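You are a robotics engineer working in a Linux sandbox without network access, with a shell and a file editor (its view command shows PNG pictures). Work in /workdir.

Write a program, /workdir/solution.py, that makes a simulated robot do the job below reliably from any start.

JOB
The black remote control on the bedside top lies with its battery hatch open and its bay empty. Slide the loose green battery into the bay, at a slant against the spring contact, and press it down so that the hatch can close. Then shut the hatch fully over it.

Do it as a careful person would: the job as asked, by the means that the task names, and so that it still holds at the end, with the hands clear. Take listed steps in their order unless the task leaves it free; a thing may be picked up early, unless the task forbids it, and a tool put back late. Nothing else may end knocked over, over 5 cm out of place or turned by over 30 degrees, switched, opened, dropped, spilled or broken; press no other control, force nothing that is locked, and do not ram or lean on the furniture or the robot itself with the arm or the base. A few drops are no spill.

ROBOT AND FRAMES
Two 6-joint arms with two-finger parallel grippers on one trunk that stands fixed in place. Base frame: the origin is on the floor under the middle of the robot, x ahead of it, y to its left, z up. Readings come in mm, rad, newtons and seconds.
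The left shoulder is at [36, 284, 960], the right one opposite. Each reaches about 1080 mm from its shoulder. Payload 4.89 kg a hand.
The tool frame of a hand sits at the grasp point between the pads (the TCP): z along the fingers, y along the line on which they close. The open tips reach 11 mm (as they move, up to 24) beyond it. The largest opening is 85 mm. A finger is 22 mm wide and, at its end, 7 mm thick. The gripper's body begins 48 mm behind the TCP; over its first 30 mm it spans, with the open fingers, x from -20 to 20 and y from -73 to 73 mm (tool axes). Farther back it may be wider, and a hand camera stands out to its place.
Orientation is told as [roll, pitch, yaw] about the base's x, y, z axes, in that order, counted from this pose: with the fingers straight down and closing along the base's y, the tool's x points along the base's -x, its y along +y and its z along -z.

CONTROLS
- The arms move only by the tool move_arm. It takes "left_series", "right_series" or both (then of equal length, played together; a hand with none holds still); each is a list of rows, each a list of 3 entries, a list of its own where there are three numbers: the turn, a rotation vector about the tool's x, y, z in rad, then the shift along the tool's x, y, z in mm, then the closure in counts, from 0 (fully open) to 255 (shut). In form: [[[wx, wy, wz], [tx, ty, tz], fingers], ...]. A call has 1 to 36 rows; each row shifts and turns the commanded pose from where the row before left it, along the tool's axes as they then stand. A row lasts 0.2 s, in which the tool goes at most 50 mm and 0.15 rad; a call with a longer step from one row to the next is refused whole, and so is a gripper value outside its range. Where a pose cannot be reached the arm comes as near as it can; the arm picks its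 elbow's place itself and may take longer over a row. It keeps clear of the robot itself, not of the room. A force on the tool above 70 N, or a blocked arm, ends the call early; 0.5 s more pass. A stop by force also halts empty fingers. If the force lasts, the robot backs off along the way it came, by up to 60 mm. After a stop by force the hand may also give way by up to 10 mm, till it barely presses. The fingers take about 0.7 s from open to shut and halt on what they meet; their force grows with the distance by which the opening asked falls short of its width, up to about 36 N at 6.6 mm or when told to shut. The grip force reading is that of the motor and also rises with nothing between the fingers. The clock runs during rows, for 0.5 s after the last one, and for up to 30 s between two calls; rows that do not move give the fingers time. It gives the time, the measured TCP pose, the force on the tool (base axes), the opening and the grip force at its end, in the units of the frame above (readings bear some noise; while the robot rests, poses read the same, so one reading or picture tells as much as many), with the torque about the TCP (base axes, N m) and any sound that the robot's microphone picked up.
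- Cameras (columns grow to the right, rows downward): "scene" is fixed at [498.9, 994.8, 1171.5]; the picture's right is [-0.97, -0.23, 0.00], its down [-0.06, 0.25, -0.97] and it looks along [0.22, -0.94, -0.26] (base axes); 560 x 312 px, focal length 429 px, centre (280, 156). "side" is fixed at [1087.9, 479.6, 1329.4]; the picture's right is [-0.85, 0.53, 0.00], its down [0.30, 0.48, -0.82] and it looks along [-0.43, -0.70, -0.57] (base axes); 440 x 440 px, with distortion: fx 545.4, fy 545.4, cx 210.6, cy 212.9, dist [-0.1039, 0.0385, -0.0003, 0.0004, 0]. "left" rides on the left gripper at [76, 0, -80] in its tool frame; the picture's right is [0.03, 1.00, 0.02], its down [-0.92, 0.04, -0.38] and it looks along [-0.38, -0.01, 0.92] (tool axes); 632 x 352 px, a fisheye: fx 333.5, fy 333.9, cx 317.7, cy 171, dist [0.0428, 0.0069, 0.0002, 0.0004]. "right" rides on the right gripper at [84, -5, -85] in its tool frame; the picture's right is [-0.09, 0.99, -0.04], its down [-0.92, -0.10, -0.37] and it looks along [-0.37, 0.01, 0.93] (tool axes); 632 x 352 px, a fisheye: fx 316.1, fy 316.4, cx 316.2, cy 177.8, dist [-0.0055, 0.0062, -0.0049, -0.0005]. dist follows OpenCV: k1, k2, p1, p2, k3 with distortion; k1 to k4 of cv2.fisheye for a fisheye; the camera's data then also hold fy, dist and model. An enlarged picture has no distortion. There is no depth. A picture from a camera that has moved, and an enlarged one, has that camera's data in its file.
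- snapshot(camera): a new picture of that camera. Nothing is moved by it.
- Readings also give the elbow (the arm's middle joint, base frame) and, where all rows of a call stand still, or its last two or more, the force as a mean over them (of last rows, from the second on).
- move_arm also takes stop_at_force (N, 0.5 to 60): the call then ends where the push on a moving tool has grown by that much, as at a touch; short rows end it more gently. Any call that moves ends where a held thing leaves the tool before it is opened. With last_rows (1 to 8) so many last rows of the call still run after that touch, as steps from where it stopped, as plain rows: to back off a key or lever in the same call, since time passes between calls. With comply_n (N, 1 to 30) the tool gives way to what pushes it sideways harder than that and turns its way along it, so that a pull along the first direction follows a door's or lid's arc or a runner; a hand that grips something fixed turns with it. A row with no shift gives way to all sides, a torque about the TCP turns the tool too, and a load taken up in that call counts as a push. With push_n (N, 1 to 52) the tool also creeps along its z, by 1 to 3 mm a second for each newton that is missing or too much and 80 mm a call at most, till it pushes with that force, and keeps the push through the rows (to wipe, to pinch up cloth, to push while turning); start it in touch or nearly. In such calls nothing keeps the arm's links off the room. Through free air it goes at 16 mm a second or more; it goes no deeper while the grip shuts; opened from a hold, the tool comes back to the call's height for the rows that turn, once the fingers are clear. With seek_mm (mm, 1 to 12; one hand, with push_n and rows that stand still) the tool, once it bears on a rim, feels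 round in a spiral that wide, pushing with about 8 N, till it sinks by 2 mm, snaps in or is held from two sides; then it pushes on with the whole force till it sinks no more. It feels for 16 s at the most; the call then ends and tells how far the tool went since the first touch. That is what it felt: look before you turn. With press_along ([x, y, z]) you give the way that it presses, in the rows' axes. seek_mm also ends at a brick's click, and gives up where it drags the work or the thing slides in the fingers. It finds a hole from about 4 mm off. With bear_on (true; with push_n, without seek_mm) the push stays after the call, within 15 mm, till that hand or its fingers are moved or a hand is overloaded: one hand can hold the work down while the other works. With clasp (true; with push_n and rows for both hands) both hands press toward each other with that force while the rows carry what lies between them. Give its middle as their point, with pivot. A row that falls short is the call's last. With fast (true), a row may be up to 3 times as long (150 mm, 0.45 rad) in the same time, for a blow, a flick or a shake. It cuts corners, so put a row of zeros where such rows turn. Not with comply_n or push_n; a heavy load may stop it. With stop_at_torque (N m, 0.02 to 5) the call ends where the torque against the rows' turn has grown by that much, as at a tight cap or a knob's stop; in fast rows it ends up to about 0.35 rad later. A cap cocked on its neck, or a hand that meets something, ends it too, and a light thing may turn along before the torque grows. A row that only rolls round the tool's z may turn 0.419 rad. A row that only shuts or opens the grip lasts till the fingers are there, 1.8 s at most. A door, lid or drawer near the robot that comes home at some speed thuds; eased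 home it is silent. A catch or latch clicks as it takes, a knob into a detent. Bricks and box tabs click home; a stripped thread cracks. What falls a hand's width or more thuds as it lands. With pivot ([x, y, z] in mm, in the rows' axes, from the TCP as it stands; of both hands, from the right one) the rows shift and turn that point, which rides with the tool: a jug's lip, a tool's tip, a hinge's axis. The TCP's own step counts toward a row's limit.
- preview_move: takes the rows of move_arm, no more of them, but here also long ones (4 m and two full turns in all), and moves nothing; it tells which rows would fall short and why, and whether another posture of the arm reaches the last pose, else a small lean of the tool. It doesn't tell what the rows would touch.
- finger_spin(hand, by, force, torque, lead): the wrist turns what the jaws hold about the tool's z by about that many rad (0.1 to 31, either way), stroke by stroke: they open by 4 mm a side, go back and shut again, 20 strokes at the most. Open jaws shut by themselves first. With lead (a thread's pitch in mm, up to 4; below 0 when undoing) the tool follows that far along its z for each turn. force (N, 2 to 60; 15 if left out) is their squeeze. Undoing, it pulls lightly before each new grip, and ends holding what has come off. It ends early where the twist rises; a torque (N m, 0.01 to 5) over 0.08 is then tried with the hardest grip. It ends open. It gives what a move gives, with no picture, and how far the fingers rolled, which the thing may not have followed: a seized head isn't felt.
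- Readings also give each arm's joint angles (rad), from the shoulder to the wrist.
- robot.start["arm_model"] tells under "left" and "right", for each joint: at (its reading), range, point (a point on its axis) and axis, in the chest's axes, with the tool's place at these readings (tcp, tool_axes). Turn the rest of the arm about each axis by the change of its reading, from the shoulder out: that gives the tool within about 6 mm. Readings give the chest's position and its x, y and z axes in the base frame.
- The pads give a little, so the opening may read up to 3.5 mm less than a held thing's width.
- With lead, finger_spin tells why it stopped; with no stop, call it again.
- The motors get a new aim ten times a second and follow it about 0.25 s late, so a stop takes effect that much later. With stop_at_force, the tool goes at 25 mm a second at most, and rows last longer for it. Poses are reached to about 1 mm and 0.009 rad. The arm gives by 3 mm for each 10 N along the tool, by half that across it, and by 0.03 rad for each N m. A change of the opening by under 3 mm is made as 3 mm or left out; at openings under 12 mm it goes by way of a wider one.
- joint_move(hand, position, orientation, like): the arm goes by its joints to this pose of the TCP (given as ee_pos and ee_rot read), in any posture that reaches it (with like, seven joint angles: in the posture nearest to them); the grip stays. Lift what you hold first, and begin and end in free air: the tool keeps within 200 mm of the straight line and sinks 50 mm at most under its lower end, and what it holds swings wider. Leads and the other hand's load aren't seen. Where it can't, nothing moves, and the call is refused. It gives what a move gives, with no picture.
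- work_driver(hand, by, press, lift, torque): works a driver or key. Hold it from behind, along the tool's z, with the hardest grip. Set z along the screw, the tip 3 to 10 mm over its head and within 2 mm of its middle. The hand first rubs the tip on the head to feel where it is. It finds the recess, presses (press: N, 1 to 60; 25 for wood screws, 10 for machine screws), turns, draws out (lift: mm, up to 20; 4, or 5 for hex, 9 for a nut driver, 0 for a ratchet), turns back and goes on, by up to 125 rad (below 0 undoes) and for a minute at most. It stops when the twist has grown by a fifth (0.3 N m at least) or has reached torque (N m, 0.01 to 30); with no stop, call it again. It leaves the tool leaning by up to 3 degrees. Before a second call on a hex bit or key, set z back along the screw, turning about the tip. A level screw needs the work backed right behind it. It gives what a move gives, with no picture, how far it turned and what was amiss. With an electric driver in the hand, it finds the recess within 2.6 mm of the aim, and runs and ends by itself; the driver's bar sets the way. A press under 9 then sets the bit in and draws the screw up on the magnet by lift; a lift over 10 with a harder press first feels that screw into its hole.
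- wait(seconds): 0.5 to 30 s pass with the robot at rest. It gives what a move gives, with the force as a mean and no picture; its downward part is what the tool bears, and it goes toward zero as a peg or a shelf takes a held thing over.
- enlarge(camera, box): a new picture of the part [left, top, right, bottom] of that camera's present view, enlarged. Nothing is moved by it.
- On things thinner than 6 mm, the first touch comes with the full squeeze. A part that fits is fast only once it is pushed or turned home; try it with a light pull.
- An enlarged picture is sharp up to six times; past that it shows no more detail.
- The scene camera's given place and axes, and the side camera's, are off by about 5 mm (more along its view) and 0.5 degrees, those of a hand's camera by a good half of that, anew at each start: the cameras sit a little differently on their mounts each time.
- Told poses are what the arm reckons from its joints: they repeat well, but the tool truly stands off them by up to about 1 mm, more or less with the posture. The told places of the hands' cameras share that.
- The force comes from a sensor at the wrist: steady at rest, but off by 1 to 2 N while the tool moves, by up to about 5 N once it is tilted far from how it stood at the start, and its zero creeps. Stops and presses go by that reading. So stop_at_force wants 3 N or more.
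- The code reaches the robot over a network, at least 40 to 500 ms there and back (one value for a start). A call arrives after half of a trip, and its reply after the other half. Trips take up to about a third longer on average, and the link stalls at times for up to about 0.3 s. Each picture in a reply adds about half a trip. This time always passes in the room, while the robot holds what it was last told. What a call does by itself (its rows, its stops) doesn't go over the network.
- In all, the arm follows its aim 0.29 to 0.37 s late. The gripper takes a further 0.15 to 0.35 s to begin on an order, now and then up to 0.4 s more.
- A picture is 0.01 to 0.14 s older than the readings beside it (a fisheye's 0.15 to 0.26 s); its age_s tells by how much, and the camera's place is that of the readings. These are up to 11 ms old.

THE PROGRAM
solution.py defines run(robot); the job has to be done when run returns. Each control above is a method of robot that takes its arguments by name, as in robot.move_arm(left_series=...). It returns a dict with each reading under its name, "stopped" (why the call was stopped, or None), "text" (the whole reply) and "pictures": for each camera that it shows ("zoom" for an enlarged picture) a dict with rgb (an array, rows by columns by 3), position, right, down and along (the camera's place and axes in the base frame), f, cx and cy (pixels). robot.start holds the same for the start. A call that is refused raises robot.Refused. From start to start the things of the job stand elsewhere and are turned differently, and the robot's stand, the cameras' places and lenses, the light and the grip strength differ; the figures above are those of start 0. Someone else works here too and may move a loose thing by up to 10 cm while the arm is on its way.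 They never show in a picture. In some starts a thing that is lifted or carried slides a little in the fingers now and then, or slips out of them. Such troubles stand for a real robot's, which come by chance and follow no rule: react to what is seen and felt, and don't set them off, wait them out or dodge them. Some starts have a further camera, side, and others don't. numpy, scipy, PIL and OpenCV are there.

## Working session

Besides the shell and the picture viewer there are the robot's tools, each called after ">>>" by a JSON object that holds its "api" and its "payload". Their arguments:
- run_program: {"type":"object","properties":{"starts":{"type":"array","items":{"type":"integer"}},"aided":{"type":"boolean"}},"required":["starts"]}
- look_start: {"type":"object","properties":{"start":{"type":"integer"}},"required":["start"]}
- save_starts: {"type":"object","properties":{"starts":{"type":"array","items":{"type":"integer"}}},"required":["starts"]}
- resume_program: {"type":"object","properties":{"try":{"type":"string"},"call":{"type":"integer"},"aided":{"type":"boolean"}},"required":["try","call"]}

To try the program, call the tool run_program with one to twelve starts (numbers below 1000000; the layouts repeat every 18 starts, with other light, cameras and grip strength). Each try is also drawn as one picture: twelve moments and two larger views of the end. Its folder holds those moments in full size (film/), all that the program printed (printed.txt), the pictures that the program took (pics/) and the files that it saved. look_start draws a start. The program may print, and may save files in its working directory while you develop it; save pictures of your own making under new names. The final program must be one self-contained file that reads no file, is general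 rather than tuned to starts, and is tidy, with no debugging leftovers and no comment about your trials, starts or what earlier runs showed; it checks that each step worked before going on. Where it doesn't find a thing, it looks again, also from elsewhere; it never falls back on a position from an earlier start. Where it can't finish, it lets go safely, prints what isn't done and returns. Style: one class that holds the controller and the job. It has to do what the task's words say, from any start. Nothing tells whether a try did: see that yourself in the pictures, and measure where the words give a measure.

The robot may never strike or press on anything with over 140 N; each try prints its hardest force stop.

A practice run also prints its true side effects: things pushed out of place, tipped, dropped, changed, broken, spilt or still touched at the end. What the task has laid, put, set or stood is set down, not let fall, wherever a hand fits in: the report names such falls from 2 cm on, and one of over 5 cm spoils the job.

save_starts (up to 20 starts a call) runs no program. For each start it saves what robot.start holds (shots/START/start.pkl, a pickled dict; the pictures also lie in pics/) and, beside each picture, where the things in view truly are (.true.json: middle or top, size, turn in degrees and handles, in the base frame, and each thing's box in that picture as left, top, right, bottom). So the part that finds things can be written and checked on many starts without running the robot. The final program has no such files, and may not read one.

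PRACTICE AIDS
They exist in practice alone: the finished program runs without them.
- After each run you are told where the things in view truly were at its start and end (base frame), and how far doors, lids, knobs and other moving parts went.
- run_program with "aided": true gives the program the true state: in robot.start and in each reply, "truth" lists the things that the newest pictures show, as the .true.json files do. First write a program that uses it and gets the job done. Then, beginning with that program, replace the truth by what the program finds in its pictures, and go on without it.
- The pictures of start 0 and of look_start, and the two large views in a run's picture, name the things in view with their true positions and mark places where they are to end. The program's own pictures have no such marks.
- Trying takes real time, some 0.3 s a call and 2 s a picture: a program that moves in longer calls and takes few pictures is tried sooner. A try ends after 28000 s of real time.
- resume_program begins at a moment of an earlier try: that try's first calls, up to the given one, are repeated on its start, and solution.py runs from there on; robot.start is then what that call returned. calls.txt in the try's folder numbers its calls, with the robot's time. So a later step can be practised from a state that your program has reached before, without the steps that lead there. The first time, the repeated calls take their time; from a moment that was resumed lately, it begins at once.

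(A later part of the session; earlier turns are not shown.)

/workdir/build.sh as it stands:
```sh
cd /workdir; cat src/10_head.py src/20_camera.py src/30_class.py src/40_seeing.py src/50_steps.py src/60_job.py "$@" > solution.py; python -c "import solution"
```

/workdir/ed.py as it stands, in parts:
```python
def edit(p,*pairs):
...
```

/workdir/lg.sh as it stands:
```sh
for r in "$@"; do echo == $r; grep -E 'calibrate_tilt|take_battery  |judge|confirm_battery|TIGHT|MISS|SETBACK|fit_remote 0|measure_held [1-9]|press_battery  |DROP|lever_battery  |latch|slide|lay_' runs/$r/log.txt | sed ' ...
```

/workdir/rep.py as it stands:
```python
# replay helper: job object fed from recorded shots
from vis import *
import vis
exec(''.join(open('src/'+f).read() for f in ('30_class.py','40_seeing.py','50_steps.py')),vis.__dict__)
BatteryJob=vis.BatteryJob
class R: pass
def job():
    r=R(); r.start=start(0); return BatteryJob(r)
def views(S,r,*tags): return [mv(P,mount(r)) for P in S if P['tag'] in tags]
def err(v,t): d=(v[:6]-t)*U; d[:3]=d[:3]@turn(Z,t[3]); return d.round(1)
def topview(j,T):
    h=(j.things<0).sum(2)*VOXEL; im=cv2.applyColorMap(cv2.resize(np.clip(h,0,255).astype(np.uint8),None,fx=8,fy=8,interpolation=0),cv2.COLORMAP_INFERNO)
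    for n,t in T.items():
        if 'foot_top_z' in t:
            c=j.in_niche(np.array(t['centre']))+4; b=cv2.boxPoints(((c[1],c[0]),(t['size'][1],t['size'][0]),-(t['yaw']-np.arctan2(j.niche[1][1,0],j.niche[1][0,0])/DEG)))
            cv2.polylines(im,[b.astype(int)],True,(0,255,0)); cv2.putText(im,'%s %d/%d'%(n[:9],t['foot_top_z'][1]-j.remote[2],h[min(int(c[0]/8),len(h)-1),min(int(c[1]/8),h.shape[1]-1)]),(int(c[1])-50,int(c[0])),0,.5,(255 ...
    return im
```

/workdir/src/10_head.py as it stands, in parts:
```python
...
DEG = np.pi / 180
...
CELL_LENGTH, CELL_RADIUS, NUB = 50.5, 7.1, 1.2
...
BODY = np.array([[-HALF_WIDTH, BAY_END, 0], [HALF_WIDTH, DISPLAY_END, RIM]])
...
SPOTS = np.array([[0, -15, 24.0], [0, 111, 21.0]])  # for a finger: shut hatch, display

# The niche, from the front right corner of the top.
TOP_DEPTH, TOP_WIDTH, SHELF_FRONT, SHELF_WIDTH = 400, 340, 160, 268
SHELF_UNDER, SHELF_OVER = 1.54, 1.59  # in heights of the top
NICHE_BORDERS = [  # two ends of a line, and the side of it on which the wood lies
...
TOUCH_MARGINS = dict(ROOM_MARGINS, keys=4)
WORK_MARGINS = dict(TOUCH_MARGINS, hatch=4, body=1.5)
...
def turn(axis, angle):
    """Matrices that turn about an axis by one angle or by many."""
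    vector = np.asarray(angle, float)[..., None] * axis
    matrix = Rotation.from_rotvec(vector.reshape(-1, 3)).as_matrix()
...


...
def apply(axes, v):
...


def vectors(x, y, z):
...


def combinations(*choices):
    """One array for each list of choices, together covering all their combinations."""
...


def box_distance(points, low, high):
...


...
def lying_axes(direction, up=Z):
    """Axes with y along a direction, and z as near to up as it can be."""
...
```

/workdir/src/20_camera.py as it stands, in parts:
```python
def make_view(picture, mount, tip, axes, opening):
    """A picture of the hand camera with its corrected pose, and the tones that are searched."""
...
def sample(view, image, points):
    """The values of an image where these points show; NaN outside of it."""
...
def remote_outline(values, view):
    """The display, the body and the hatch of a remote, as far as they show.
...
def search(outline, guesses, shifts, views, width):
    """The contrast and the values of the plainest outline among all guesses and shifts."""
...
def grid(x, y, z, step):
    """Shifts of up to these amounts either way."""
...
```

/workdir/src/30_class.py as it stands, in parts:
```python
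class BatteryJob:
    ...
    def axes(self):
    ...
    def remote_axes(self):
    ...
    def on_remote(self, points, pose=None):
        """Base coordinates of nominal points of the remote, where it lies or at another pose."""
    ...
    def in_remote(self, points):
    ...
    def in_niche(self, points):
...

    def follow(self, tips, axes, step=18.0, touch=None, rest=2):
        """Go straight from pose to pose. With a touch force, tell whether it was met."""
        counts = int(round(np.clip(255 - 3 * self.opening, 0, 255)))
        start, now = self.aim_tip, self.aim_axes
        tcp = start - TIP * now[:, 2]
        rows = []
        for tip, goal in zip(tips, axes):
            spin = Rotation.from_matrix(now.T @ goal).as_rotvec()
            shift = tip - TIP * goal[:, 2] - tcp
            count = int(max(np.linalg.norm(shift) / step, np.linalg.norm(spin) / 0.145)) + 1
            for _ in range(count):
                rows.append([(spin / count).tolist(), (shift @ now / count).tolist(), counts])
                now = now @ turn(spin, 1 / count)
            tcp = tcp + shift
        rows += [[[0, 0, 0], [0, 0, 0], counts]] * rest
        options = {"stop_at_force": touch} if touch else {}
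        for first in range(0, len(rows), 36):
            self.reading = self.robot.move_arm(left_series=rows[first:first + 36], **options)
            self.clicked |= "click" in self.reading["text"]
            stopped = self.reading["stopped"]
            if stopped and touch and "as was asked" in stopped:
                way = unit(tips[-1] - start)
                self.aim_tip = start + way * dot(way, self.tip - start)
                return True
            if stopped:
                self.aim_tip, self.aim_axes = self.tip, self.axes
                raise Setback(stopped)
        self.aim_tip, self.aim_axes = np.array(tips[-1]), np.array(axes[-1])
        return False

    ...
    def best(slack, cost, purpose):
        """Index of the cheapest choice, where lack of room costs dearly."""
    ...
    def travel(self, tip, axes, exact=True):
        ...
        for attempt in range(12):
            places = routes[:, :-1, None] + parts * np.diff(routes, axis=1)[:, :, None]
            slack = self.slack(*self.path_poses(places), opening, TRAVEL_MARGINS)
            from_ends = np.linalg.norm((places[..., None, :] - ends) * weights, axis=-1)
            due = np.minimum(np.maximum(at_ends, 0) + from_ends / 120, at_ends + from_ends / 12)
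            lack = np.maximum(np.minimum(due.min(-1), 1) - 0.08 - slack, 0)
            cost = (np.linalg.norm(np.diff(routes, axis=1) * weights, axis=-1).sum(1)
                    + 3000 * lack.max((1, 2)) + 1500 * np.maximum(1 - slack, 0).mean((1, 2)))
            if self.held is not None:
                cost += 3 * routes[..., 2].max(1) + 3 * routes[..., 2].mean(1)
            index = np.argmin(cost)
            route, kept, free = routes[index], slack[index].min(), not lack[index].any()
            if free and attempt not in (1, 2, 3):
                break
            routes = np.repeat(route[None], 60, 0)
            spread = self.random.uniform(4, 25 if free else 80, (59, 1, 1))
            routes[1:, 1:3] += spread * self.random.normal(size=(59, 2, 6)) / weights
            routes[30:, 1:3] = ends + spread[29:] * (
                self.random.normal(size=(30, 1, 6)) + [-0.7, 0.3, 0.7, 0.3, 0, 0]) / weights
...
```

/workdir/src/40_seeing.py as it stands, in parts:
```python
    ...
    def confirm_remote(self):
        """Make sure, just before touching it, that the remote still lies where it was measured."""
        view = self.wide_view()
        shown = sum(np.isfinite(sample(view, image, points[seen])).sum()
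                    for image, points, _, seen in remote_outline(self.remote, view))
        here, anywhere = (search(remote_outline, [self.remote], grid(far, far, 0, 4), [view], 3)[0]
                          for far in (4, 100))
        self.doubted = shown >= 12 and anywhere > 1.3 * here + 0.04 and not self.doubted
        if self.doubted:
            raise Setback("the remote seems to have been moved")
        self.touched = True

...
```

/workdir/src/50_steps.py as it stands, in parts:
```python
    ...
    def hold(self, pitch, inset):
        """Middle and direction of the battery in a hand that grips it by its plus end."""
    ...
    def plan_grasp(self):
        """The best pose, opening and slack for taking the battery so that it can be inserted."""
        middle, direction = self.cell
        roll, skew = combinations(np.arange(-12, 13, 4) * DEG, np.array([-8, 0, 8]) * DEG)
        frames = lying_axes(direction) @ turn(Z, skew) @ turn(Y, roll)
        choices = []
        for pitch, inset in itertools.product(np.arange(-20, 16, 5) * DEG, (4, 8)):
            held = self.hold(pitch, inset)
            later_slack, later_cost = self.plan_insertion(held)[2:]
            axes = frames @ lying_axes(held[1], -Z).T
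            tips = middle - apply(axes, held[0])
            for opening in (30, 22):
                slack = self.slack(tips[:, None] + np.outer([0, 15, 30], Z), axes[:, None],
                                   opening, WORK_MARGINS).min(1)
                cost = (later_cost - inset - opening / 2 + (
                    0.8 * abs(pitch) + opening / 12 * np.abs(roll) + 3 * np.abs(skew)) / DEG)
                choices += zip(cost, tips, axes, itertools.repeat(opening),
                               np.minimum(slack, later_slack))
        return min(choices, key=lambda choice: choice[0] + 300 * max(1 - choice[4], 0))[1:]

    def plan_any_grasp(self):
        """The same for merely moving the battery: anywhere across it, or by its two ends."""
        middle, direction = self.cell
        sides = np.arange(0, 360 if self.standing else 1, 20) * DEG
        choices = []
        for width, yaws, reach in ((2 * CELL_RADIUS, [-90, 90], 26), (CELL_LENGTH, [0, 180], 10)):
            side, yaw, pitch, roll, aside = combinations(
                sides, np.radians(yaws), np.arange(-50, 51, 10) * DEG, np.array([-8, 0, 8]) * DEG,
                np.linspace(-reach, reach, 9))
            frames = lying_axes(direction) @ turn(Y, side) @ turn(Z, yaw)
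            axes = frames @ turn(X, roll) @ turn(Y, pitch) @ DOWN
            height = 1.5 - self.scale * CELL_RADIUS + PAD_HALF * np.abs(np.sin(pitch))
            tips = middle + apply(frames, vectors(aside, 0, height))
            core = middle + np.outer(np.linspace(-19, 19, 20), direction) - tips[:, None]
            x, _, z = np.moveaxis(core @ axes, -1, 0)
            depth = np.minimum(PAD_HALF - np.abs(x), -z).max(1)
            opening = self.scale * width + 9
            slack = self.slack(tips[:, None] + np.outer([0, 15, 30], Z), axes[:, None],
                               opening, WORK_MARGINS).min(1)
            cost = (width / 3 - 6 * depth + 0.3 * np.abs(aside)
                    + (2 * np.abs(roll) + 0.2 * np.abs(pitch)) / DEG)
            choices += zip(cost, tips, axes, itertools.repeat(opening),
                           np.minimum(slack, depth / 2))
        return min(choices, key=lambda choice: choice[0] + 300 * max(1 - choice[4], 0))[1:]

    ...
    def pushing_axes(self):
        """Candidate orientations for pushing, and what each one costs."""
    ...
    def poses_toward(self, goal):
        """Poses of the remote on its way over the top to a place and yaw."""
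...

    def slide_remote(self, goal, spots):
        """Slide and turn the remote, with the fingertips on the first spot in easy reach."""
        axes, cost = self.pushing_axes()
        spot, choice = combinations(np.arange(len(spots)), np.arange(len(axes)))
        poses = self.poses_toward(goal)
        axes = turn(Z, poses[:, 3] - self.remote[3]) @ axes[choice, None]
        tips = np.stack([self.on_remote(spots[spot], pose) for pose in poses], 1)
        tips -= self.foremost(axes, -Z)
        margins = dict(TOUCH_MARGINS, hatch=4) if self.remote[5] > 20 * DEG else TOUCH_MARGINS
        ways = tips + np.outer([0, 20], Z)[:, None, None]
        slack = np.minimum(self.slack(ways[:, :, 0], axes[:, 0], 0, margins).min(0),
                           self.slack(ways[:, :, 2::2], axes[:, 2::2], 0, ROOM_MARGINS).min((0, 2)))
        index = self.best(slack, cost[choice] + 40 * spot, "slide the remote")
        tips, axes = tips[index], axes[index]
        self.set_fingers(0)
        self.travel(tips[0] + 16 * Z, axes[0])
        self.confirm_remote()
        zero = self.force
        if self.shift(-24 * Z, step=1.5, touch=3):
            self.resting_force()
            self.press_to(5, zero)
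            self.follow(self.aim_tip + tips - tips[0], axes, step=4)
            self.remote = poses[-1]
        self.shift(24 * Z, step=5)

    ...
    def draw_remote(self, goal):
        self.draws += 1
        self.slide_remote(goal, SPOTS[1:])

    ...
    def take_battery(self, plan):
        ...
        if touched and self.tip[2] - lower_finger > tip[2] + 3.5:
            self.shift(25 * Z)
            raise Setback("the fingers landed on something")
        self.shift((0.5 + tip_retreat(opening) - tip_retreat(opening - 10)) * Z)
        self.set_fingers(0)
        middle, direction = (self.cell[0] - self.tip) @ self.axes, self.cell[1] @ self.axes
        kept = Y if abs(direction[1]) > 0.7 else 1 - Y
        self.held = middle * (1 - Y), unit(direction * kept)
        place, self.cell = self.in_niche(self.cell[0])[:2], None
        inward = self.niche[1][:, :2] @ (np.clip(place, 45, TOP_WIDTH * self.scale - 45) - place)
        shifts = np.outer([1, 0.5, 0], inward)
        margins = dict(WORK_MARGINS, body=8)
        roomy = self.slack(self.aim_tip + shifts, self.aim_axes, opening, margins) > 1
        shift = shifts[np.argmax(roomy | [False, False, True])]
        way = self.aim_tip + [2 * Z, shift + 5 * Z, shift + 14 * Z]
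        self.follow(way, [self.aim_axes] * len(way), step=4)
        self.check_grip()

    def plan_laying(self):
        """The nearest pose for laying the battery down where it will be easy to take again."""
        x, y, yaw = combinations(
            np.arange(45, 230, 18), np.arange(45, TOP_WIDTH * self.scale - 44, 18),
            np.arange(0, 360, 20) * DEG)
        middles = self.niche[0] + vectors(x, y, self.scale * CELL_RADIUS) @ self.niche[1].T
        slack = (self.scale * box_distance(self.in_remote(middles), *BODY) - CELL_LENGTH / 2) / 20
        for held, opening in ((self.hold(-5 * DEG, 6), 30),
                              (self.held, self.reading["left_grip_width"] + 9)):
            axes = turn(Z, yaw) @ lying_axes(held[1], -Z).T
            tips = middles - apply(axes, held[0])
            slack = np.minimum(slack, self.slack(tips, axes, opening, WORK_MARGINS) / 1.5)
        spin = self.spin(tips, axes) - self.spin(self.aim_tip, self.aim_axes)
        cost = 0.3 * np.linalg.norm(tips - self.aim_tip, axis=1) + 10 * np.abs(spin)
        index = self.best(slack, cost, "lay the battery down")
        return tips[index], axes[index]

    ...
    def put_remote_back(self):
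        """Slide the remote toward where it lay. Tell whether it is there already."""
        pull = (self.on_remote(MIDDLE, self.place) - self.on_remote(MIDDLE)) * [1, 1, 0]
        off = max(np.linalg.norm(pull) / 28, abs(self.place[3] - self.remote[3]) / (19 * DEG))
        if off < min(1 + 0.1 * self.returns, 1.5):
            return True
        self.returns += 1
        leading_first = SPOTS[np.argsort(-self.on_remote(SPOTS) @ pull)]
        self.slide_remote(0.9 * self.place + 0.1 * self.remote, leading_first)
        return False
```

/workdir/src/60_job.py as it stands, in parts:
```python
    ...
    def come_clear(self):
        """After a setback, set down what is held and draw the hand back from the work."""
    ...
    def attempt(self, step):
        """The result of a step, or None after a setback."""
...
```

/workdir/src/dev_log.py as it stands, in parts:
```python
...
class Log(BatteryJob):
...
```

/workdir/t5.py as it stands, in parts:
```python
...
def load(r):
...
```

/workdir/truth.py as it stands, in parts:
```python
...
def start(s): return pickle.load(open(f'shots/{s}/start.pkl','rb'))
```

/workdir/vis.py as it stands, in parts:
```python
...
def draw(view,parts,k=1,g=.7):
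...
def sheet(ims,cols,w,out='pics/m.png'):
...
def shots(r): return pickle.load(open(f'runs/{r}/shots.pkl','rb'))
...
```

```bash
cd /workdir && python - <<'E'
from ed import edit
edit('src/50_steps.py',
(("            cost = (width / 3 - 6 * depth","        return min(choices"),'''            lean = np.arccos(np.clip(-axes[:, 2, 2], -1, 1)) / DEG
            slack = np.min([slack, depth / 2, (57 - lean) / 3], 0)
            cost = width / 3 - 6 * depth + 0.3 * np.abs(aside) + 2 * np.abs(roll) / DEG + 0.2 * lean
            choices += zip(cost, tips, axes, itertools.repeat(opening), slack)
'''))
E
cat > src/dev_resume.py <<'E'

# dev only: go on from a moment of a logged run; resume.txt maps the robot's time to (run, shot, first step)
def run(robot):
    table=eval(open('/workdir/resume.txt').read()); now=robot.start
    r,i,first=table[min(table,key=lambda t:abs(t-now['time_s']))]
    S=pickle.load(open(f'/workdir/runs/{r}/shots.pkl','rb'))
    j=Log(SimpleNamespace(start=pickle.load(open('/workdir/shots/0/start.pkl','rb'))))
    vars(j).update({k:v for k,v in pickle.load(open(f'/workdir/runs/{r}/state.pkl','rb')).items() if k in('mount','niche','things','home','arm_base')})
    j.lens=make_view(S[0],np.zeros(6),S[0]['tip'],S[0]['axes'],85)
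    j.robot=robot; j.reading=now; j.aim_tip,j.aim_axes=j.tip,j.axes; j.opening=0; j.remote=S[i]['remote'].copy(); j.place=S[17]['remote'].copy(); j.held=S[i]['held']
    def survey():
        if j.attempt(lambda:exec(first,globals(),dict(j=j)) or 1) is None: j.come_clear()
    j.survey=survey
    try: j.run()
    except StopIteration: print('STOP')
    finally:
        pickle.dump(j.shots,open('shots.pkl','wb')); open('log.txt','w').write('\n'.join(j.lines)+'\n')
        pickle.dump({k:v for k,v in vars(j).items() if k not in('robot','lens','overview','reading','survey')},open('state.pkl','wb'))
E
echo "{102:('032_start25',21,'j.come_clear()'),157:('032_start36',24,'j.measure_held()')}" > resume.txt
sh build.sh src/dev_log.py src/dev_resume.py; sed -n 38,48p runs/032_start25/calls.txt
```

```text
38 88.1 s move_arm
39 88.2 s enlarge
40 89.2 s move_arm
41 92.9 s move_arm
42 94.2 s move_arm
43 95.7 s move_arm
44 98.5 s move_arm
45 98.5 s enlarge
46 101.5 s move_arm
47 103.9 s move_arm
48 109.9 s move_arm
```

>>> {"api": "resume_program", "payload": {"try": "032_start25", "call": 46}}

```text
start 25: the program ran to its end; ended at 485 s after 159 calls; force stops 0; side effects: none; picture: runs/033_start25/film.png
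truly, at the start (base frame, mm): rechargeable battery middle [878.0, 94.0, 680.0], turned 138.0 degrees; remote control battery bay top [887.0, -64.0, 676.0], turned 14.0 degrees; remote control battery hatch middle [878.0, -28.0, 725.0], turned to 110.0 degrees (shut 0.0, open 110.0); narrow wardrobe door middle [709.0, -424.0, 1131.0], turned to 0.0 degrees (shut 0.0, open 88.0); remote control power key middle [869.0, 5.0, 696.0], slid to -0.0 (shut 0.0, open 2.0)
truly, at the end (base frame, mm): rechargeable battery middle [886.0, -55.0, 683.0], turned 10.0 degrees; remote control battery bay top [884.0, -55.0, 676.0], turned 8.0 degrees; remote control battery hatch middle [885.0, -62.0, 694.0], turned to -0.0 degrees (shut 0.0, open 110.0); narrow wardrobe door middle [709.0, -424.0, 1131.0], turned to 0.0 degrees (shut 0.0, open 88.0); remote control power key middle [874.0, 15.0, 696.0], slid to -0.0 (shut 0.0, open 2.0); remote control minus key middle [867.0, -10.0, 696.0], slid to -0.0 (shut 0.0, open 2.0)
truly, parts that move: remote control battery hatch turns from 0 (shut) to 110 (open) degrees: 110 at the start, -0 to 110 on the way, -0 at the end; narrow wardrobe door turns from 0 (shut) to 88 (open) degrees: 0 at the start, 0 to 0 on the way, 0 at the end; remote control power key slides from 0 (shut) to 2 (open) mm: -0 at the start, -0 to -0 on the way, -0 at the end; right bedside drawer slides from 0 (shut) to 263 (open) mm: 0 at the start, 0 to 0 on the way, 0 at the end; right bedside door turns from 0 (shut) to 88 (open) degrees: 0 at the start, 0 to 0 on the way, 0 at the end; remote control minus key slides from 0 (shut) to 2 (open) mm: -0 at the start, -0 to -0 on the way, -0 at the end; remote control plus key slides from 0 (shut) to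 2 (open) mm: -0 at the start, -0 to -0 on the way, -0 at the end; remote control spring contact slides from 0 (shut) to 3 (open) mm: -0 at the start, -0 to 1.9 on the way, 1.1 at the end
Setback: there is no room to lay the battery down
Setback: there is no room to lay the battery down
Setback: there is no room to lay the battery down
Done: the battery is in its bay and the hatch is shut.
```

>>> {"api": "resume_program", "payload": {"try": "032_start36", "call": 58}}

```text
start 36: the program ran to its end; ended at 1057 s after 363 calls; force stops 0; side effects: none; picture: runs/034_start36/film.png
truly, at the start (base frame, mm): rechargeable battery middle [806.0, 65.0, 721.0], turned -146.0 degrees; remote control battery bay top [927.0, -158.0, 717.0], turned -22.0 degrees; remote control battery hatch middle [943.0, -119.0, 772.0], turned to 110.0 degrees (shut 0.0, open 110.0); narrow wardrobe door middle [657.0, -507.0, 1201.0], turned to 0.0 degrees (shut 0.0, open 88.0); lid middle [787.0, -94.0, 906.0], turned -26.0 degrees; water bottle middle [787.0, -94.0, 812.0], turned -26.0 degrees
truly, at the end (base frame, mm): rechargeable battery middle [935.0, -148.0, 724.0], turned 157.0 degrees; remote control battery bay top [933.0, -147.0, 717.0], turned -24.0 degrees; remote control battery hatch middle [930.0, -154.0, 736.0], turned to -0.0 degrees (shut 0.0, open 110.0); narrow wardrobe door middle [657.0, -507.0, 1201.0], turned to 0.0 degrees (shut 0.0, open 88.0); lid middle [787.0, -94.0, 906.0], turned -26.0 degrees; water bottle middle [787.0, -94.0, 812.0], turned -26.0 degrees
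truly, parts that move: remote control battery hatch turns from 0 (shut) to 110 (open) degrees: 110 at the start, -0 to 110 on the way, -0 at the end; narrow wardrobe door turns from 0 (shut) to 88 (open) degrees: 0 at the start, 0 to 0 on the way, 0 at the end; remote control power key slides from 0 (shut) to 2 (open) mm: -0 at the start, -0 to -0 on the way, -0 at the end; remote control plus key slides from 0 (shut) to 2 (open) mm: -0 at the start, -0 to -0 on the way, -0 at the end; right bedside drawer slides from 0 (shut) to 299 (open) mm: 0 at the start, 0 to 0 on the way, 0 at the end; right bedside door turns from 0 (shut) to 88 (open) degrees: 0 at the start, 0 to 0 on the way, 0 at the end; remote control minus key slides from 0 (shut) to 2 (open) mm: -0 at the start, -0 to -0 on the way, -0 at the end; remote control spring contact slides from 0 (shut) to 3 (open) mm: -0 at the start, -0 to 2.1 on the way, 1.5 at the end
Setback: the battery has swung down in the fingers
Setback: there is no room to lay the battery down
Setback: there is no room to lay the battery down
Setback: the battery sits badly in the fingers
Setback: stopped in row 11 (left hand): the held thing left the tool; the commanded pose is now the measured one
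Setback: stopped in row 11 (left hand): the held thing left the tool; the commanded pose is now the measured one
Setback: the remote seems to have been moved
Setback: the battery did not go down into the bay
Done: the battery is in its bay and the hatch is shut.
```

```bash
cd /workdir && sed 's/array//g; s/  */ /g' runs/033_start25/log.txt | cut -c1-120 | head -14;  sed 's/array//g; s/  */ /g' runs/034_start36/log.txt | grep -v 'confirm_remote $'| cut -c1-110
```

```text
 115 #3 fit_remote 1 [886.4 -63.4 674.6 14.3 93.1 109.8] [98 91 94]
 135 #7 judge_battery 1 [819.2 81.4 698.2] -169 [ 33. 121.] [96 90 96]
 161 #7 take_battery ('plan_any_grasp', (([ 8.5, -0. , -6. ]), ([-0.6, -0. , 0.8]))) 
 161 #7 lay_battery_down SETBACK there is no room to lay the battery down
 161 #7 lay_battery_down SETBACK there is no room to lay the battery down
 161 #7 lay_battery_down SETBACK there is no room to lay the battery down
 179 #9 fit_remote 1 [886.6 -63.3 674.6 14.5 93.1 109.9] [98 94 96]
 200 #13 judge_battery 1 [820.2 76.7 698.2] -169 [ 33. 113.] [96 84 94]
 230 #13 take_battery ('plan_any_grasp', (([-9.3, -0. , -6. ]), ([0.6, 0. , 0.8]))) 
 244 #13 lay_battery_down 
 252 #15 fit_remote 1 [886.8 -63.4 674.6 14.6 93.1 110. ] [98 91 96]
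 275 #19 judge_battery 1 [810.4 -47.4 681.1] -140 [ 19. 179.] [72 88 90]
 288 #20 confirm_battery [810.4 -46.9 681.1] -140 [ 19. 157.] [92 92 92]
 298 #20 take_battery ('plan_grasp', (([-19., 0., -7.]), ([-1., 0., 0.]))) 
 157 #2 measure_held SETBACK the battery has swung down in the fingers
 157 #2 lay_battery_down SETBACK there is no room to lay the battery down
 157 #2 lay_battery_down SETBACK there is no room to lay the battery down
 176 #4 fit_remote 1 [1005.5 -71.1 714.8 2.9 106. 109.7] [98 88 75]
 204 #8 judge_battery 1 [938.6 -77.1 722.3] -141 [ 33. 134.] [56 88 96]
 209 #9 confirm_battery [938.4 -78.1 722.3] -141 [ 33. 134.] [92 92 92]
 221 #9 take_battery ('plan_any_grasp', (([ 1.6, 0. , -2.3]), ([0.9, 0. , 0.5]))) 
 231 #9 lay_battery_down 
 241 #11 fit_remote 1 [1005.3 -71.1 714.8 2.8 106. 109.8] [98 84 96]
 268 #15 judge_battery 1 [901.3 -23.5 722.3] -140 [ 33. 159.] [96 94 96]
 291 #16 slide_remote [964.1 -64.4 714.8 -22.2 106. 109.8] 
 301 #18 fit_remote 1 [998.8 -72.4 714.8 -4. 106. 109.7] [98 90 92]
 310 #19 confirm_battery [901.1 -23. 722.3] -140 [ 33. 155.] [92 92 92]
 321 #19 take_battery ('plan_grasp', (([-23.2, 0. , -5.2]), ([-1. , 0. , 0.1]))) 
 321 #20 measure_held 12.7 
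 321 #20 insert_battery SETBACK the battery sits badly in the fingers
 331 #20 lay_battery_down 
 342 #22 fit_remote 1 [998.6 -72.4 714.8 -4.1 106. 109.8] [98 91 73]
 367 #26 judge_battery 1 [904.2 -27.3 722.3] -140 [ 33. 156.] [96 96 96]
 391 #27 slide_remote [964.1 -64.4 714.8 -22.2 106. 109.8] 
 401 #29 fit_remote 1 [998.7 -72.9 714.8 -4.9 106. 109.8] [98 84 92]
 411 #30 confirm_battery [903.8 -26.5 722.3] -140 [ 33. 163.] [92 92 92]
 422 #30 take_battery ('plan_grasp', (([-23.4, -0. , -5.8]), ([-1. , 0. , 0.1]))) 
 422 #31 measure_held 0.0 
 427 #31 insert_battery SETBACK stopped in row 11 (left hand): the held thing left the tool; the commanded pos
 435 #33 fit_remote 1 [998.6 -72.9 714.8 -4.8 106. 109.9] [98 76 91]
 460 #37 judge_battery 1 [952.4 16.7 722.1] 90 [ 7. 33.] [96 96 96]
 471 #38 confirm_battery [952.4 16.8 722.1] 90 [ 4. 33.] [92 92 92]
 483 #38 take_battery ('plan_any_grasp', (([-1. , -0. , -3.7]), ([ 0.9, 0. , -0.3]))) 
 486 #38 lay_battery_down SETBACK stopped in row 11 (left hand): the held thing left the tool; the commanded p
 498 #40 fit_remote 1 [998.7 -73. 714.8 -4.7 106. 109.9] [98 89 89]
 523 #44 judge_battery 1 [878.8 49.3 721.8] 97 [ 1. 274.] [96 94 96]
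 546 #45 slide_remote [964.1 -64.4 714.8 -22.2 106. 109.9] 
 557 #47 fit_remote 1 [998.7 -72.7 714.8 -5.1 106. 109.8] [98 89 94]
 568 #48 confirm_battery [879.2 49.5 721.8] 97 [ 1. 191.] [92 92 92]
 578 #48 take_battery ('plan_grasp', (([-22.7, -0. , -1.1]), ([-1. , -0. , 0.1]))) 
 578 #49 measure_held 0.0 
 595 #50 measure_held 4.5 
 599 #51 measure_held 0.0 
 599 #52 confirm_remote SETBACK the remote seems to have been moved
 599 #52 insert_battery SETBACK the remote seems to have been moved
 613 #52 lay_battery_down 
 624 #54 fit_remote 1 [998.4 -72.7 714.8 -5.1 106. 109.9] [98 83 91]
 649 #58 judge_battery 1 [840. 59.3 721.7] 21 [ 2. 167.] [94 96 94]
 671 #59 slide_remote [964.1 -64.4 714.8 -22.2 106. 109.9] 
 681 #61 fit_remote 1 [997.9 -72.6 714.8 -5.4 106. 109.7] [98 88 94]
 692 #62 confirm_battery [840. 58.7 721.7] 21 [ 2. 133.] [88 92 92]
 704 #62 take_battery ('plan_grasp', (([-22.4, -0. , -4.7]), ([-1. , 0. , 0.1]))) 
 704 #63 measure_held 0.0 
 711 #64 measure_held 0.9 
 725 #65 insert_battery 
 735 #67 fit_remote 1 [997.7 -68.2 714.8 -5.3 106. 109.8] [98 89 77]
 735 #67 TIGHT push the battery 0.64
 760 #68 lever_battery 
 769 #70 fit_remote 1 [998.7 -68.5 714.8 -5.1 106. 109.7] [98 88 68]
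 785 #71 pressed 11 [1. 0.5 9.3] [ 7.5 -24.9 32.7]
 788 #71 pressed 14 [-1.8 -0.1 13.5] [ 7.6 -24.5 32.9]
 791 #71 pressed 18 [-1.1 -2.2 16.4] [ 7.3 -23.5 32.5]
 795 #71 pressed 24 [-4.5 -2.5 22.5] [ 7.4 -22.8 32.5]
 800 #71 press_battery SETBACK the battery did not go down into the bay
 810 #73 fit_remote 1 [998.1 -65. 714.8 -5.6 106. 109.7] [98 91 72]
 810 #73 TIGHT push the battery 0.80
 836 #74 lever_battery 
 845 #76 fit_remote 1 [999. -65.5 714.8 -5.5 106. 109.7] [98 90 68]
 862 #77 pressed 11 [ 1.3 -1.2 10. ] [ 7.3 -27.4 21.2]
 880 #78 pressed 11 [-1.9 1.4 9.9] [ 6.3 -9.6 21.1]
 883 #78 press_battery 
 893 #80 fit_remote 1 [999.9 -65.6 714.8 -5.4 106. 109.7] [98 92 70]
 912 #81 fold_hatch 
 921 #83 fit_remote 1 [990.4 -61.8 714.8 -23.4 106. 80.8] [98 81 94]
 939 #84 fold_hatch 
 947 #86 fit_remote 1 [983.7 -56.5 714.8 -41.8 106. 57. ] [98 86 95]
 960 #87 swing_hatch 
 970 #89 fit_remote 1 [983.4 -56.4 714.8 -41.9 106. 12.3] [98 81 93]
 1004 #90 latch_hatch True 
 1014 #92 fit_remote 1 [980.7 -54.9 714.8 -42.1 106. -0.6] [98 74 94]
 1039 #93 slide_remote [ 931.7 -146.8 714.8 -24.2 106. 99. ] 
 1048 #95 fit_remote 1 [ 932.5 -146.6 714.8 -23.8 106. -1. ] [98 76 96]
```

```bash
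cd /workdir && cat > t20.py <<'E'
from t5 import *
rng=np.random.default_rng(0); ims=[]
for r in sorted(glob.glob('runs/02[78]_*')+glob.glob('runs/03[234]*')):
    r=r[5:]; S=shots(r)
    for i,P in enumerate(S):
        if P['tag']=='confirm_remote' and P['held'] is not None:
            v=mv(P,P['mount']); out=[]
            for k in range(5):
                R=P['remote'].copy()
                if k: a=rng.uniform(0,7); R[:2]+=rng.uniform(20,90)*np.r_[np.cos(a),np.sin(a)]; R[3]+=rng.uniform(-.15,.15)
                shown=sum(np.isfinite(sample(v,im,p[s])).sum() for im,p,_,s in remote_outline(R,v))
                h,a=(search(remote_outline,[R],grid(f,f,0,4),[v],3) for f in (4,100))
                out.append('%d:%.2f/%.2f%s'%(shown,h[0],a[0],'!'*int(shown>=12 and a[0]>1.3*h[0]+.04)))
                if not k and '!' in out[0]: ims+=[draw(v,remote_outline(h[1],v),2),draw(v,remote_outline(a[1],v),2)]
            print(r,i,*out)
sheet(ims,2,700)
E
python t20.py
```

```text
027_start1 20 17:0.24/0.24 30:0.10/0.21! 26:-0.02/0.20! 52:0.01/0.25! 22:0.03/0.21!
027_start12 24 16:0.25/0.25 20:0.09/0.26! 3:0.01/0.12 5:0.07/0.17 13:-0.00/0.22!
027_start3 27 3:0.12/0.18 36:0.01/0.26! 12:0.02/0.19! 22:0.04/0.21! 35:0.07/0.25!
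027_start6 23 14:0.17/0.19 37:0.02/0.25! 12:0.01/0.17! 34:0.11/0.22! 25:0.02/0.21!
027_start8 20 4:0.15/0.15 13:0.02/0.21! 0:0.00/0.00 6:0.02/0.18 28:0.05/0.18!
028_start11 37 3:0.08/0.16 14:0.03/0.25! 32:0.18/0.24 0:0.00/0.00 0:0.00/0.08
028_start13 22 8:0.16/0.21 16:-0.00/0.23! 14:0.02/0.18! 14:0.02/0.21! 22:0.05/0.21!
028_start14 22 3:0.12/0.18 13:0.02/0.22! 12:0.05/0.25! 28:0.14/0.20 47:0.00/0.23!
032_start15 30 6:0.17/0.18 0:0.00/0.00 34:0.01/0.25! 70:-0.01/0.35! 26:0.05/0.19!
032_start16 30 15:0.21/0.21 22:-0.01/0.15! 29:0.10/0.30! 37:0.02/0.27! 15:0.01/0.18!
032_start17 22 5:0.15/0.18 6:0.02/0.17 26:0.02/0.17! 13:0.03/0.18! 0:0.00/0.06
032_start23 37 4:0.12/0.17 32:0.11/0.22! 30:0.03/0.21! 5:0.01/0.17 50:0.01/0.20!
032_start36 25 12:0.08/0.20! 21:0.03/0.17! 29:0.18/0.22 12:0.09/0.18! 24:0.03/0.17!
032_start36 51 14:0.15/0.21 5:0.09/0.17 11:0.16/0.19 21:0.01/0.15! 0:0.00/0.06
033_start25 22 3:0.12/0.23 29:0.18/0.24 8:0.01/0.19 42:0.05/0.25! 20:0.01/0.19!
034_start36 51 18:0.12/0.22! 37:0.03/0.26! 49:0.09/0.28! 10:0.13/0.22 21:0.01/0.27!
034_start36 64 14:0.18/0.20 15:0.08/0.24! 14:0.06/0.23! 4:0.04/0.15 0:0.00/0.00
```

View /workdir/pics/m.png

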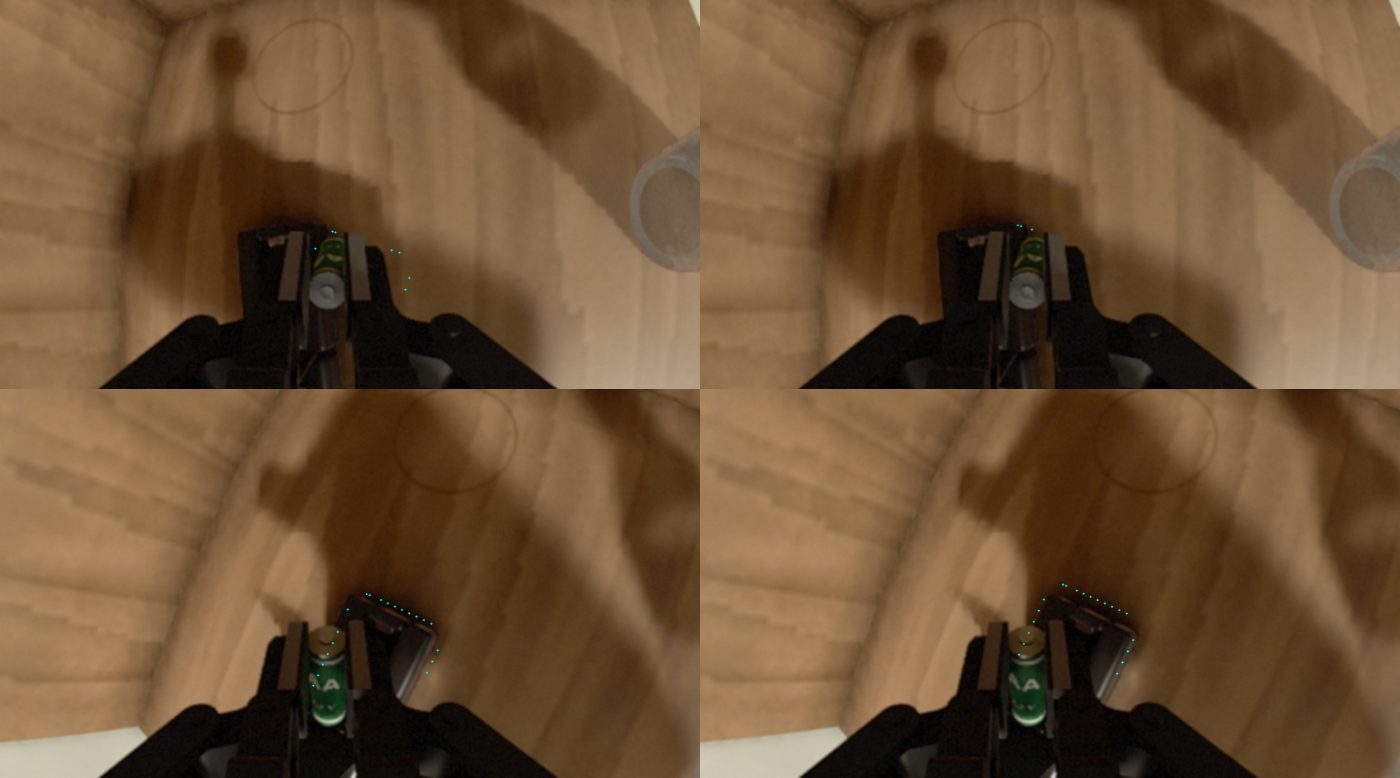

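```bash
cd /workdir && python - <<'E'
from ed import edit
edit('src/10_head.py',
(("SPOTS = ","\n\n# The niche"),"""ON_RIM, ON_HATCH, ON_DISPLAY = np.array([[-13.5, -18, 21], [0, -15, 24], [0, 111, 21]])"""))
edit('src/40_seeing.py',("for far in (4, 100))","for far in (8, 100))"))
edit('src/30_class.py',
("""            if self.held is not None:
                cost += 3 * routes[..., 2].max(1) + 3 * routes[..., 2].mean(1)
""","""            if self.held is not None:  # carry it low, and well within the edges of the top
                outside = np.linalg.norm(self.inward(routes[..., :3]), axis=-1)
                cost += 3 * (routes[..., 2].max(1) + routes[..., 2].mean(1) + outside.sum(1))
"""),
("    def follow(self, tips",'''    def inward(self, points):
        """The shifts that would bring points well within the edges of the top."""
        places = self.in_niche(points)[..., :2]
        return (np.clip(places, 45, TOP_WIDTH * self.scale - 45) - places) @ self.niche[1].T[:2]

    def follow(self, tips'''))
edit('src/50_steps.py',
(("    def slide_remote(self, goal, spots):","        axes = turn(Z, poses[:, 3]"),'''    def slide_remote(self, goal):
        """Slide and turn the remote with the fingertips, if possible by the end that leads."""
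        poses = self.poses_toward(goal)
        hatch_open = self.remote[5] > 20 * DEG
        spots = np.array([ON_RIM if hatch_open else ON_HATCH, ON_DISPLAY])
        pulls = self.on_remote(spots, poses[-1]) - self.on_remote(spots)
        lead = np.linalg.norm(pulls, axis=1) + [-1, 1] * (pulls @ self.remote_axes[:, 1])
        axes, cost = self.pushing_axes()
        spot, choice = combinations([0, 1], np.arange(len(axes)))
'''),
("if self.remote[5] > 20 * DEG else TOUCH_MARGINS","if hatch_open else TOUCH_MARGINS"),
("cost[choice] + 40 * spot,","cost[choice] + 90 * (spot != lead.argmax()),"),
("self.slide_remote(goal, SPOTS[1:])","self.slide_remote(goal)"),
(("        leading_first = ","        return False\n\n"),"        self.slide_remote(0.9 * self.place + 0.1 * self.remote)\n"),
(("        place, self.cell = ","        margins = dict(WORK_MARGINS, body=8)"),"""        shifts = np.outer([1, 0.5, 0], self.inward(self.cell[0]))
        self.cell = None
"""),
(("        x, y, yaw = combinations(\n","        index = self.best(slack, cost, \"lay"),'''        x, y, yaw, slant = combinations(
            np.arange(45, 230, 18), np.arange(45, TOP_WIDTH * self.scale - 44, 18),
            np.arange(0, 360, 20) * DEG, np.array([0, 0.3, 0.6]) * np.arcsin(self.held[1][2]))
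        middles = self.niche[0] + vectors(x, y, self.scale * CELL_RADIUS) @ self.niche[1].T
        slack = (self.scale * box_distance(self.in_remote(middles), *BODY) - CELL_LENGTH / 2) / 20
        for held, opening, dip in ((self.hold(-5 * DEG, 6), 30, 0 * slant),
                                   (self.held, self.reading["left_grip_width"] + 9, slant)):
            axes = turn(Z, yaw) @ turn(X, -dip) @ lying_axes(held[1], -Z).T
            tips = middles + np.outer(np.abs(dip), CELL_LENGTH / 2 * Z) - apply(axes, held[0])
            slack = np.minimum(slack, self.slack(tips, axes, opening, WORK_MARGINS) / 1.5)
        spin = self.spin(tips, axes) - self.spin(self.aim_tip, self.aim_axes)
        cost = (0.3 * np.linalg.norm(tips - self.aim_tip, axis=1) + 10 * np.abs(spin)
                + 2 * np.abs(slant) / DEG)
'''))
E
sh build.sh src/dev_log.py src/dev_resume.py; grep -n SPOTS src/[1-6]0*
```

```text
(no output)
```

>>> {"api": "resume_program", "payload": {"try": "032_start36", "call": 58}}

```text
start 36: the program ran to its end; ended at 876 s after 288 calls; force stops 0; side effects: none; picture: runs/035_start36/film.png
truly, at the start (base frame, mm): rechargeable battery middle [806.0, 65.0, 721.0], turned -146.0 degrees; remote control battery bay top [927.0, -158.0, 717.0], turned -22.0 degrees; remote control battery hatch middle [943.0, -119.0, 772.0], turned to 110.0 degrees (shut 0.0, open 110.0); narrow wardrobe door middle [657.0, -507.0, 1201.0], turned to 0.0 degrees (shut 0.0, open 88.0); lid middle [787.0, -94.0, 906.0], turned -26.0 degrees; water bottle middle [787.0, -94.0, 812.0], turned -26.0 degrees
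truly, at the end (base frame, mm): rechargeable battery middle [932.0, -147.0, 724.0], turned -23.0 degrees; remote control battery bay top [930.0, -146.0, 717.0], turned -24.0 degrees; remote control battery hatch middle [927.0, -153.0, 736.0], turned to -0.0 degrees (shut 0.0, open 110.0); narrow wardrobe door middle [657.0, -507.0, 1201.0], turned to 0.0 degrees (shut 0.0, open 88.0); lid middle [787.0, -94.0, 906.0], turned -26.0 degrees; water bottle middle [787.0, -94.0, 812.0], turned -26.0 degrees
truly, parts that move: remote control battery hatch turns from 0 (shut) to 110 (open) degrees: 110 at the start, -0 to 110 on the way, -0 at the end; narrow wardrobe door turns from 0 (shut) to 88 (open) degrees: 0 at the start, 0 to 0 on the way, 0 at the end; remote control minus key slides from 0 (shut) to 2 (open) mm: -0 at the start, -0 to -0 on the way, -0 at the end; remote control plus key slides from 0 (shut) to 2 (open) mm: -0 at the start, -0 to -0 on the way, -0 at the end; remote control power key slides from 0 (shut) to 2 (open) mm: -0 at the start, -0 to -0 on the way, -0 at the end; right bedside drawer slides from 0 (shut) to 299 (open) mm: 0 at the start, 0 to 0 on the way, 0 at the end; remote control spring contact slides from 0 (shut) to 3 (open) mm: -0 at the start, -0 to 1.7 on the way, 1.6 at the end; right bedside door turns from 0 (shut) to 88 (open) degrees: 0 at the start, 0 to 0 on the way, 0 at the end
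Setback: the battery has swung down in the fingers
Setback: stopped in row 9 (left hand): the held thing left the tool; the commanded pose is now the measured one
Setback: the battery sits badly in the fingers
Setback: stopped in row 14 (left hand): the held thing left the tool; the commanded pose is now the measured one
Setback: stopped in row 7 (left hand): the held thing left the tool; the commanded pose is now the measured one
Setback: the battery did not go down into the bay
Done: the battery is in its bay and the hatch is shut.
```

```bash
cd /workdir && sed 's/array//g; s/  */ /g' runs/035_start36/log.txt | grep -v 'confirm_remote $\|confirm_battery \['| cut -c1-100
```

```text
 157 #2 measure_held SETBACK the battery has swung down in the fingers
 172 #2 lay_battery_down 
 182 #4 fit_remote 1 [1007.8 -70.6 714.8 4.2 106. 109.7] [98 87 75]
 208 #8 judge_battery 1 [911.9 9.5 721.9] -95 [ 33. 146.] [96 96 96]
 244 #9 slide_remote [964.1 -64.3 714.8 -22.1 106. 109.7] 
 255 #11 fit_remote 1 [963.1 -63.6 714.8 -17.6 106. 109.9] [98 87 94]
 275 #12 take_battery ('plan_grasp', (([-23. , -0. , -4.9]), ([-1. , 0. , 0.1]))) 
 275 #13 measure_held 0.4 
 278 #13 insert_battery SETBACK stopped in row 9 (left hand): the held thing left the tool; the comm
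 289 #15 fit_remote 1 [963.1 -63.6 714.8 -17.5 106. 110. ] [98 88 96]
 315 #19 judge_battery 1 [867.4 47.7 721.9] -72 [ 8. 154.] [96 94 92]
 339 #20 take_battery ('plan_grasp', (([-23.2, 0. , -8. ]), ([-1., 0., -0.]))) 
 339 #21 measure_held 0.0 
 347 #22 measure_held 6.8 
 351 #23 measure_held 8.8 
 351 #23 insert_battery SETBACK the battery sits badly in the fingers
 356 #23 lay_battery_down SETBACK stopped in row 14 (left hand): the held thing left the tool; the c
 366 #25 fit_remote 1 [965.6 -64.7 714.8 -15.9 106. 110. ] [98 74 96]
 393 #29 judge_battery 1 [921.4 -52.3 733.9] -103 [10. 33.] [92 96 96]
 418 #30 take_battery ('plan_grasp', (([-21.6, 0. , -2.2]), ([-1., 0., -0.]))) 
 418 #31 measure_held 0.4 
 421 #31 insert_battery SETBACK stopped in row 7 (left hand): the held thing left the tool; the comm
 430 #33 fit_remote 1 [965.4 -64.2 714.8 -15.9 106. 109.8] [98 89 94]
 456 #37 judge_battery 1 [901.9 -84.2 722.5] 6 [ 2. 33.] [96 94 96]
 482 #38 take_battery ('plan_any_grasp', (([-1.7, -0. , -2.4]), ([ 0.9, 0. , -0.5]))) 
 494 #38 lay_battery_down 
 502 #40 fit_remote 1 [965.2 -64. 714.8 -15.9 106. 109.8] [98 89 94]
 528 #44 judge_battery 1 [855.9 35.1 721.8] 21 [ 3. 173.] [96 96 94]
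 547 #45 take_battery ('plan_grasp', (([-23. , -0. , -4.9]), ([-1. , 0. , 0.1]))) 
 547 #46 measure_held 12.5 
 554 #47 measure_held 0.0 
 567 #48 insert_battery 
 576 #50 fit_remote 1 [967. -59. 714.8 -15.9 106. 109.8] [98 86 88]
 603 #51 lever_battery 
 613 #53 fit_remote 1 [969.7 -56.9 714.8 -15. 106. 109.9] [98 88 92]
 628 #54 pressed 11 [0.2 1.3 9.3] [ 7.8 -23.6 31.4]
 632 #54 pressed 14 [-2.9 -0.4 13.6] [ 8. -23.5 31.3]
 635 #54 pressed 18 [-2.9 -2.2 15.9] [ 7.9 -22. 30.9]
 639 #54 pressed 24 [-4.2 -1.9 20.7] [ 8.5 -20.7 30.8]
 643 #54 press_battery SETBACK the battery did not go down into the bay
 653 #56 fit_remote 1 [974. -53.1 714.8 -14.6 106. 110. ] [98 93 88]
 681 #57 lever_battery 
 691 #59 fit_remote 1 [973.7 -52.9 714.8 -14.7 106. 109.9] [98 85 88]
 706 #60 pressed 11 [-3.3 0.7 10. ] [ 8. -22.4 21.6]
 723 #61 pressed 11 [-2. 1.6 9.8] [ 7.3 -6.4 21.2]
 726 #61 press_battery 
 736 #63 fit_remote 1 [974.6 -53.3 714.8 -14.4 106. 109.8] [98 89 86]
 757 #64 fold_hatch 
 765 #66 fit_remote 1 [966.6 -48.5 714.8 -32.4 106. 62.4] [98 86 94]
 781 #67 swing_hatch 
 790 #69 fit_remote 1 [966.7 -48.6 714.8 -32.3 106. 11.4] [98 90 94]
 826 #70 latch_hatch True 
 835 #72 fit_remote 1 [962.5 -47.5 714.8 -32.6 106. -1.1] [98 90 96]
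 860 #73 slide_remote [ 929.9 -145.8 714.8 -23.2 106. 98.7] 
 867 #75 fit_remote 1 [ 928.9 -145.4 714.8 -24. 106. -1.2] [98 71 96]
```

>>> {"api": "resume_program", "payload": {"try": "032_start25", "call": 46}}

```text
start 25: the program ran to its end; ended at 418 s after 130 calls; force stops 0; side effects: none; picture: runs/036_start25/film.png
truly, at the start (base frame, mm): rechargeable battery middle [878.0, 94.0, 680.0], turned 138.0 degrees; remote control battery bay top [887.0, -64.0, 676.0], turned 14.0 degrees; remote control battery hatch middle [878.0, -28.0, 725.0], turned to 110.0 degrees (shut 0.0, open 110.0); narrow wardrobe door middle [709.0, -424.0, 1131.0], turned to 0.0 degrees (shut 0.0, open 88.0); remote control power key middle [869.0, 5.0, 696.0], slid to -0.0 (shut 0.0, open 2.0)
truly, at the end (base frame, mm): rechargeable battery middle [880.0, -52.0, 683.0], turned 8.0 degrees; remote control battery bay top [879.0, -52.0, 676.0], turned 6.0 degrees; remote control battery hatch middle [880.0, -59.0, 694.0], turned to -0.0 degrees (shut 0.0, open 110.0); narrow wardrobe door middle [709.0, -424.0, 1131.0], turned to 0.0 degrees (shut 0.0, open 88.0); remote control power key middle [872.0, 19.0, 696.0], slid to -0.0 (shut 0.0, open 2.0); remote control minus key middle [864.0, -7.0, 696.0], slid to -0.0 (shut 0.0, open 2.0)
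truly, parts that move: remote control battery hatch turns from 0 (shut) to 110 (open) degrees: 110 at the start, -0 to 110 on the way, -0 at the end; narrow wardrobe door turns from 0 (shut) to 88 (open) degrees: 0 at the start, 0 to 0 on the way, 0 at the end; remote control power key slides from 0 (shut) to 2 (open) mm: -0 at the start, -0 to -0 on the way, -0 at the end; right bedside drawer slides from 0 (shut) to 263 (open) mm: 0 at the start, 0 to 0 on the way, 0 at the end; remote control minus key slides from 0 (shut) to 2 (open) mm: -0 at the start, -0 to -0 on the way, -0 at the end; remote control plus key slides from 0 (shut) to 2 (open) mm: -0 at the start, -0 to -0 on the way, -0 at the end; remote control spring contact slides from 0 (shut) to 3 (open) mm: -0 at the start, -0 to 2.8 on the way, 1.1 at the end; right bedside door turns from 0 (shut) to 88 (open) degrees: 0 at the start, 0 to 0 on the way, 0 at the end
Done: the battery is in its bay and the hatch is shut.
```

```bash
cd /workdir && sh lg.sh 036_start25; sh build.sh src/dev_log.py
```

```text
== 036_start25
 134 #7 judge_battery 1 [819.1 81.4 698.2] -169 [ 33. 114.] [96 94 96]
 163 #7 take_battery ('plan_any_grasp', (([-9.1, -0. , -5.4]), ([ 0.6, -0. , 0.8]))) 
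 177 #7 lay_battery_down 
 208 #13 judge_battery 1 [812. -49.1 681.1] -140 [ 16. 175.] [96 96 96]
 219 #14 confirm_battery [812.1 -48.6 681.1] -140 [ 16. 163.] [92 92 92]
 230 #14 take_battery ('plan_grasp', (([-19.6, 0. , -6.7]), ([-1., 0., 0.]))) 
 284 #20 lever_battery 
 324 #24 press_battery 
 403 #33 latch_hatch True 
```

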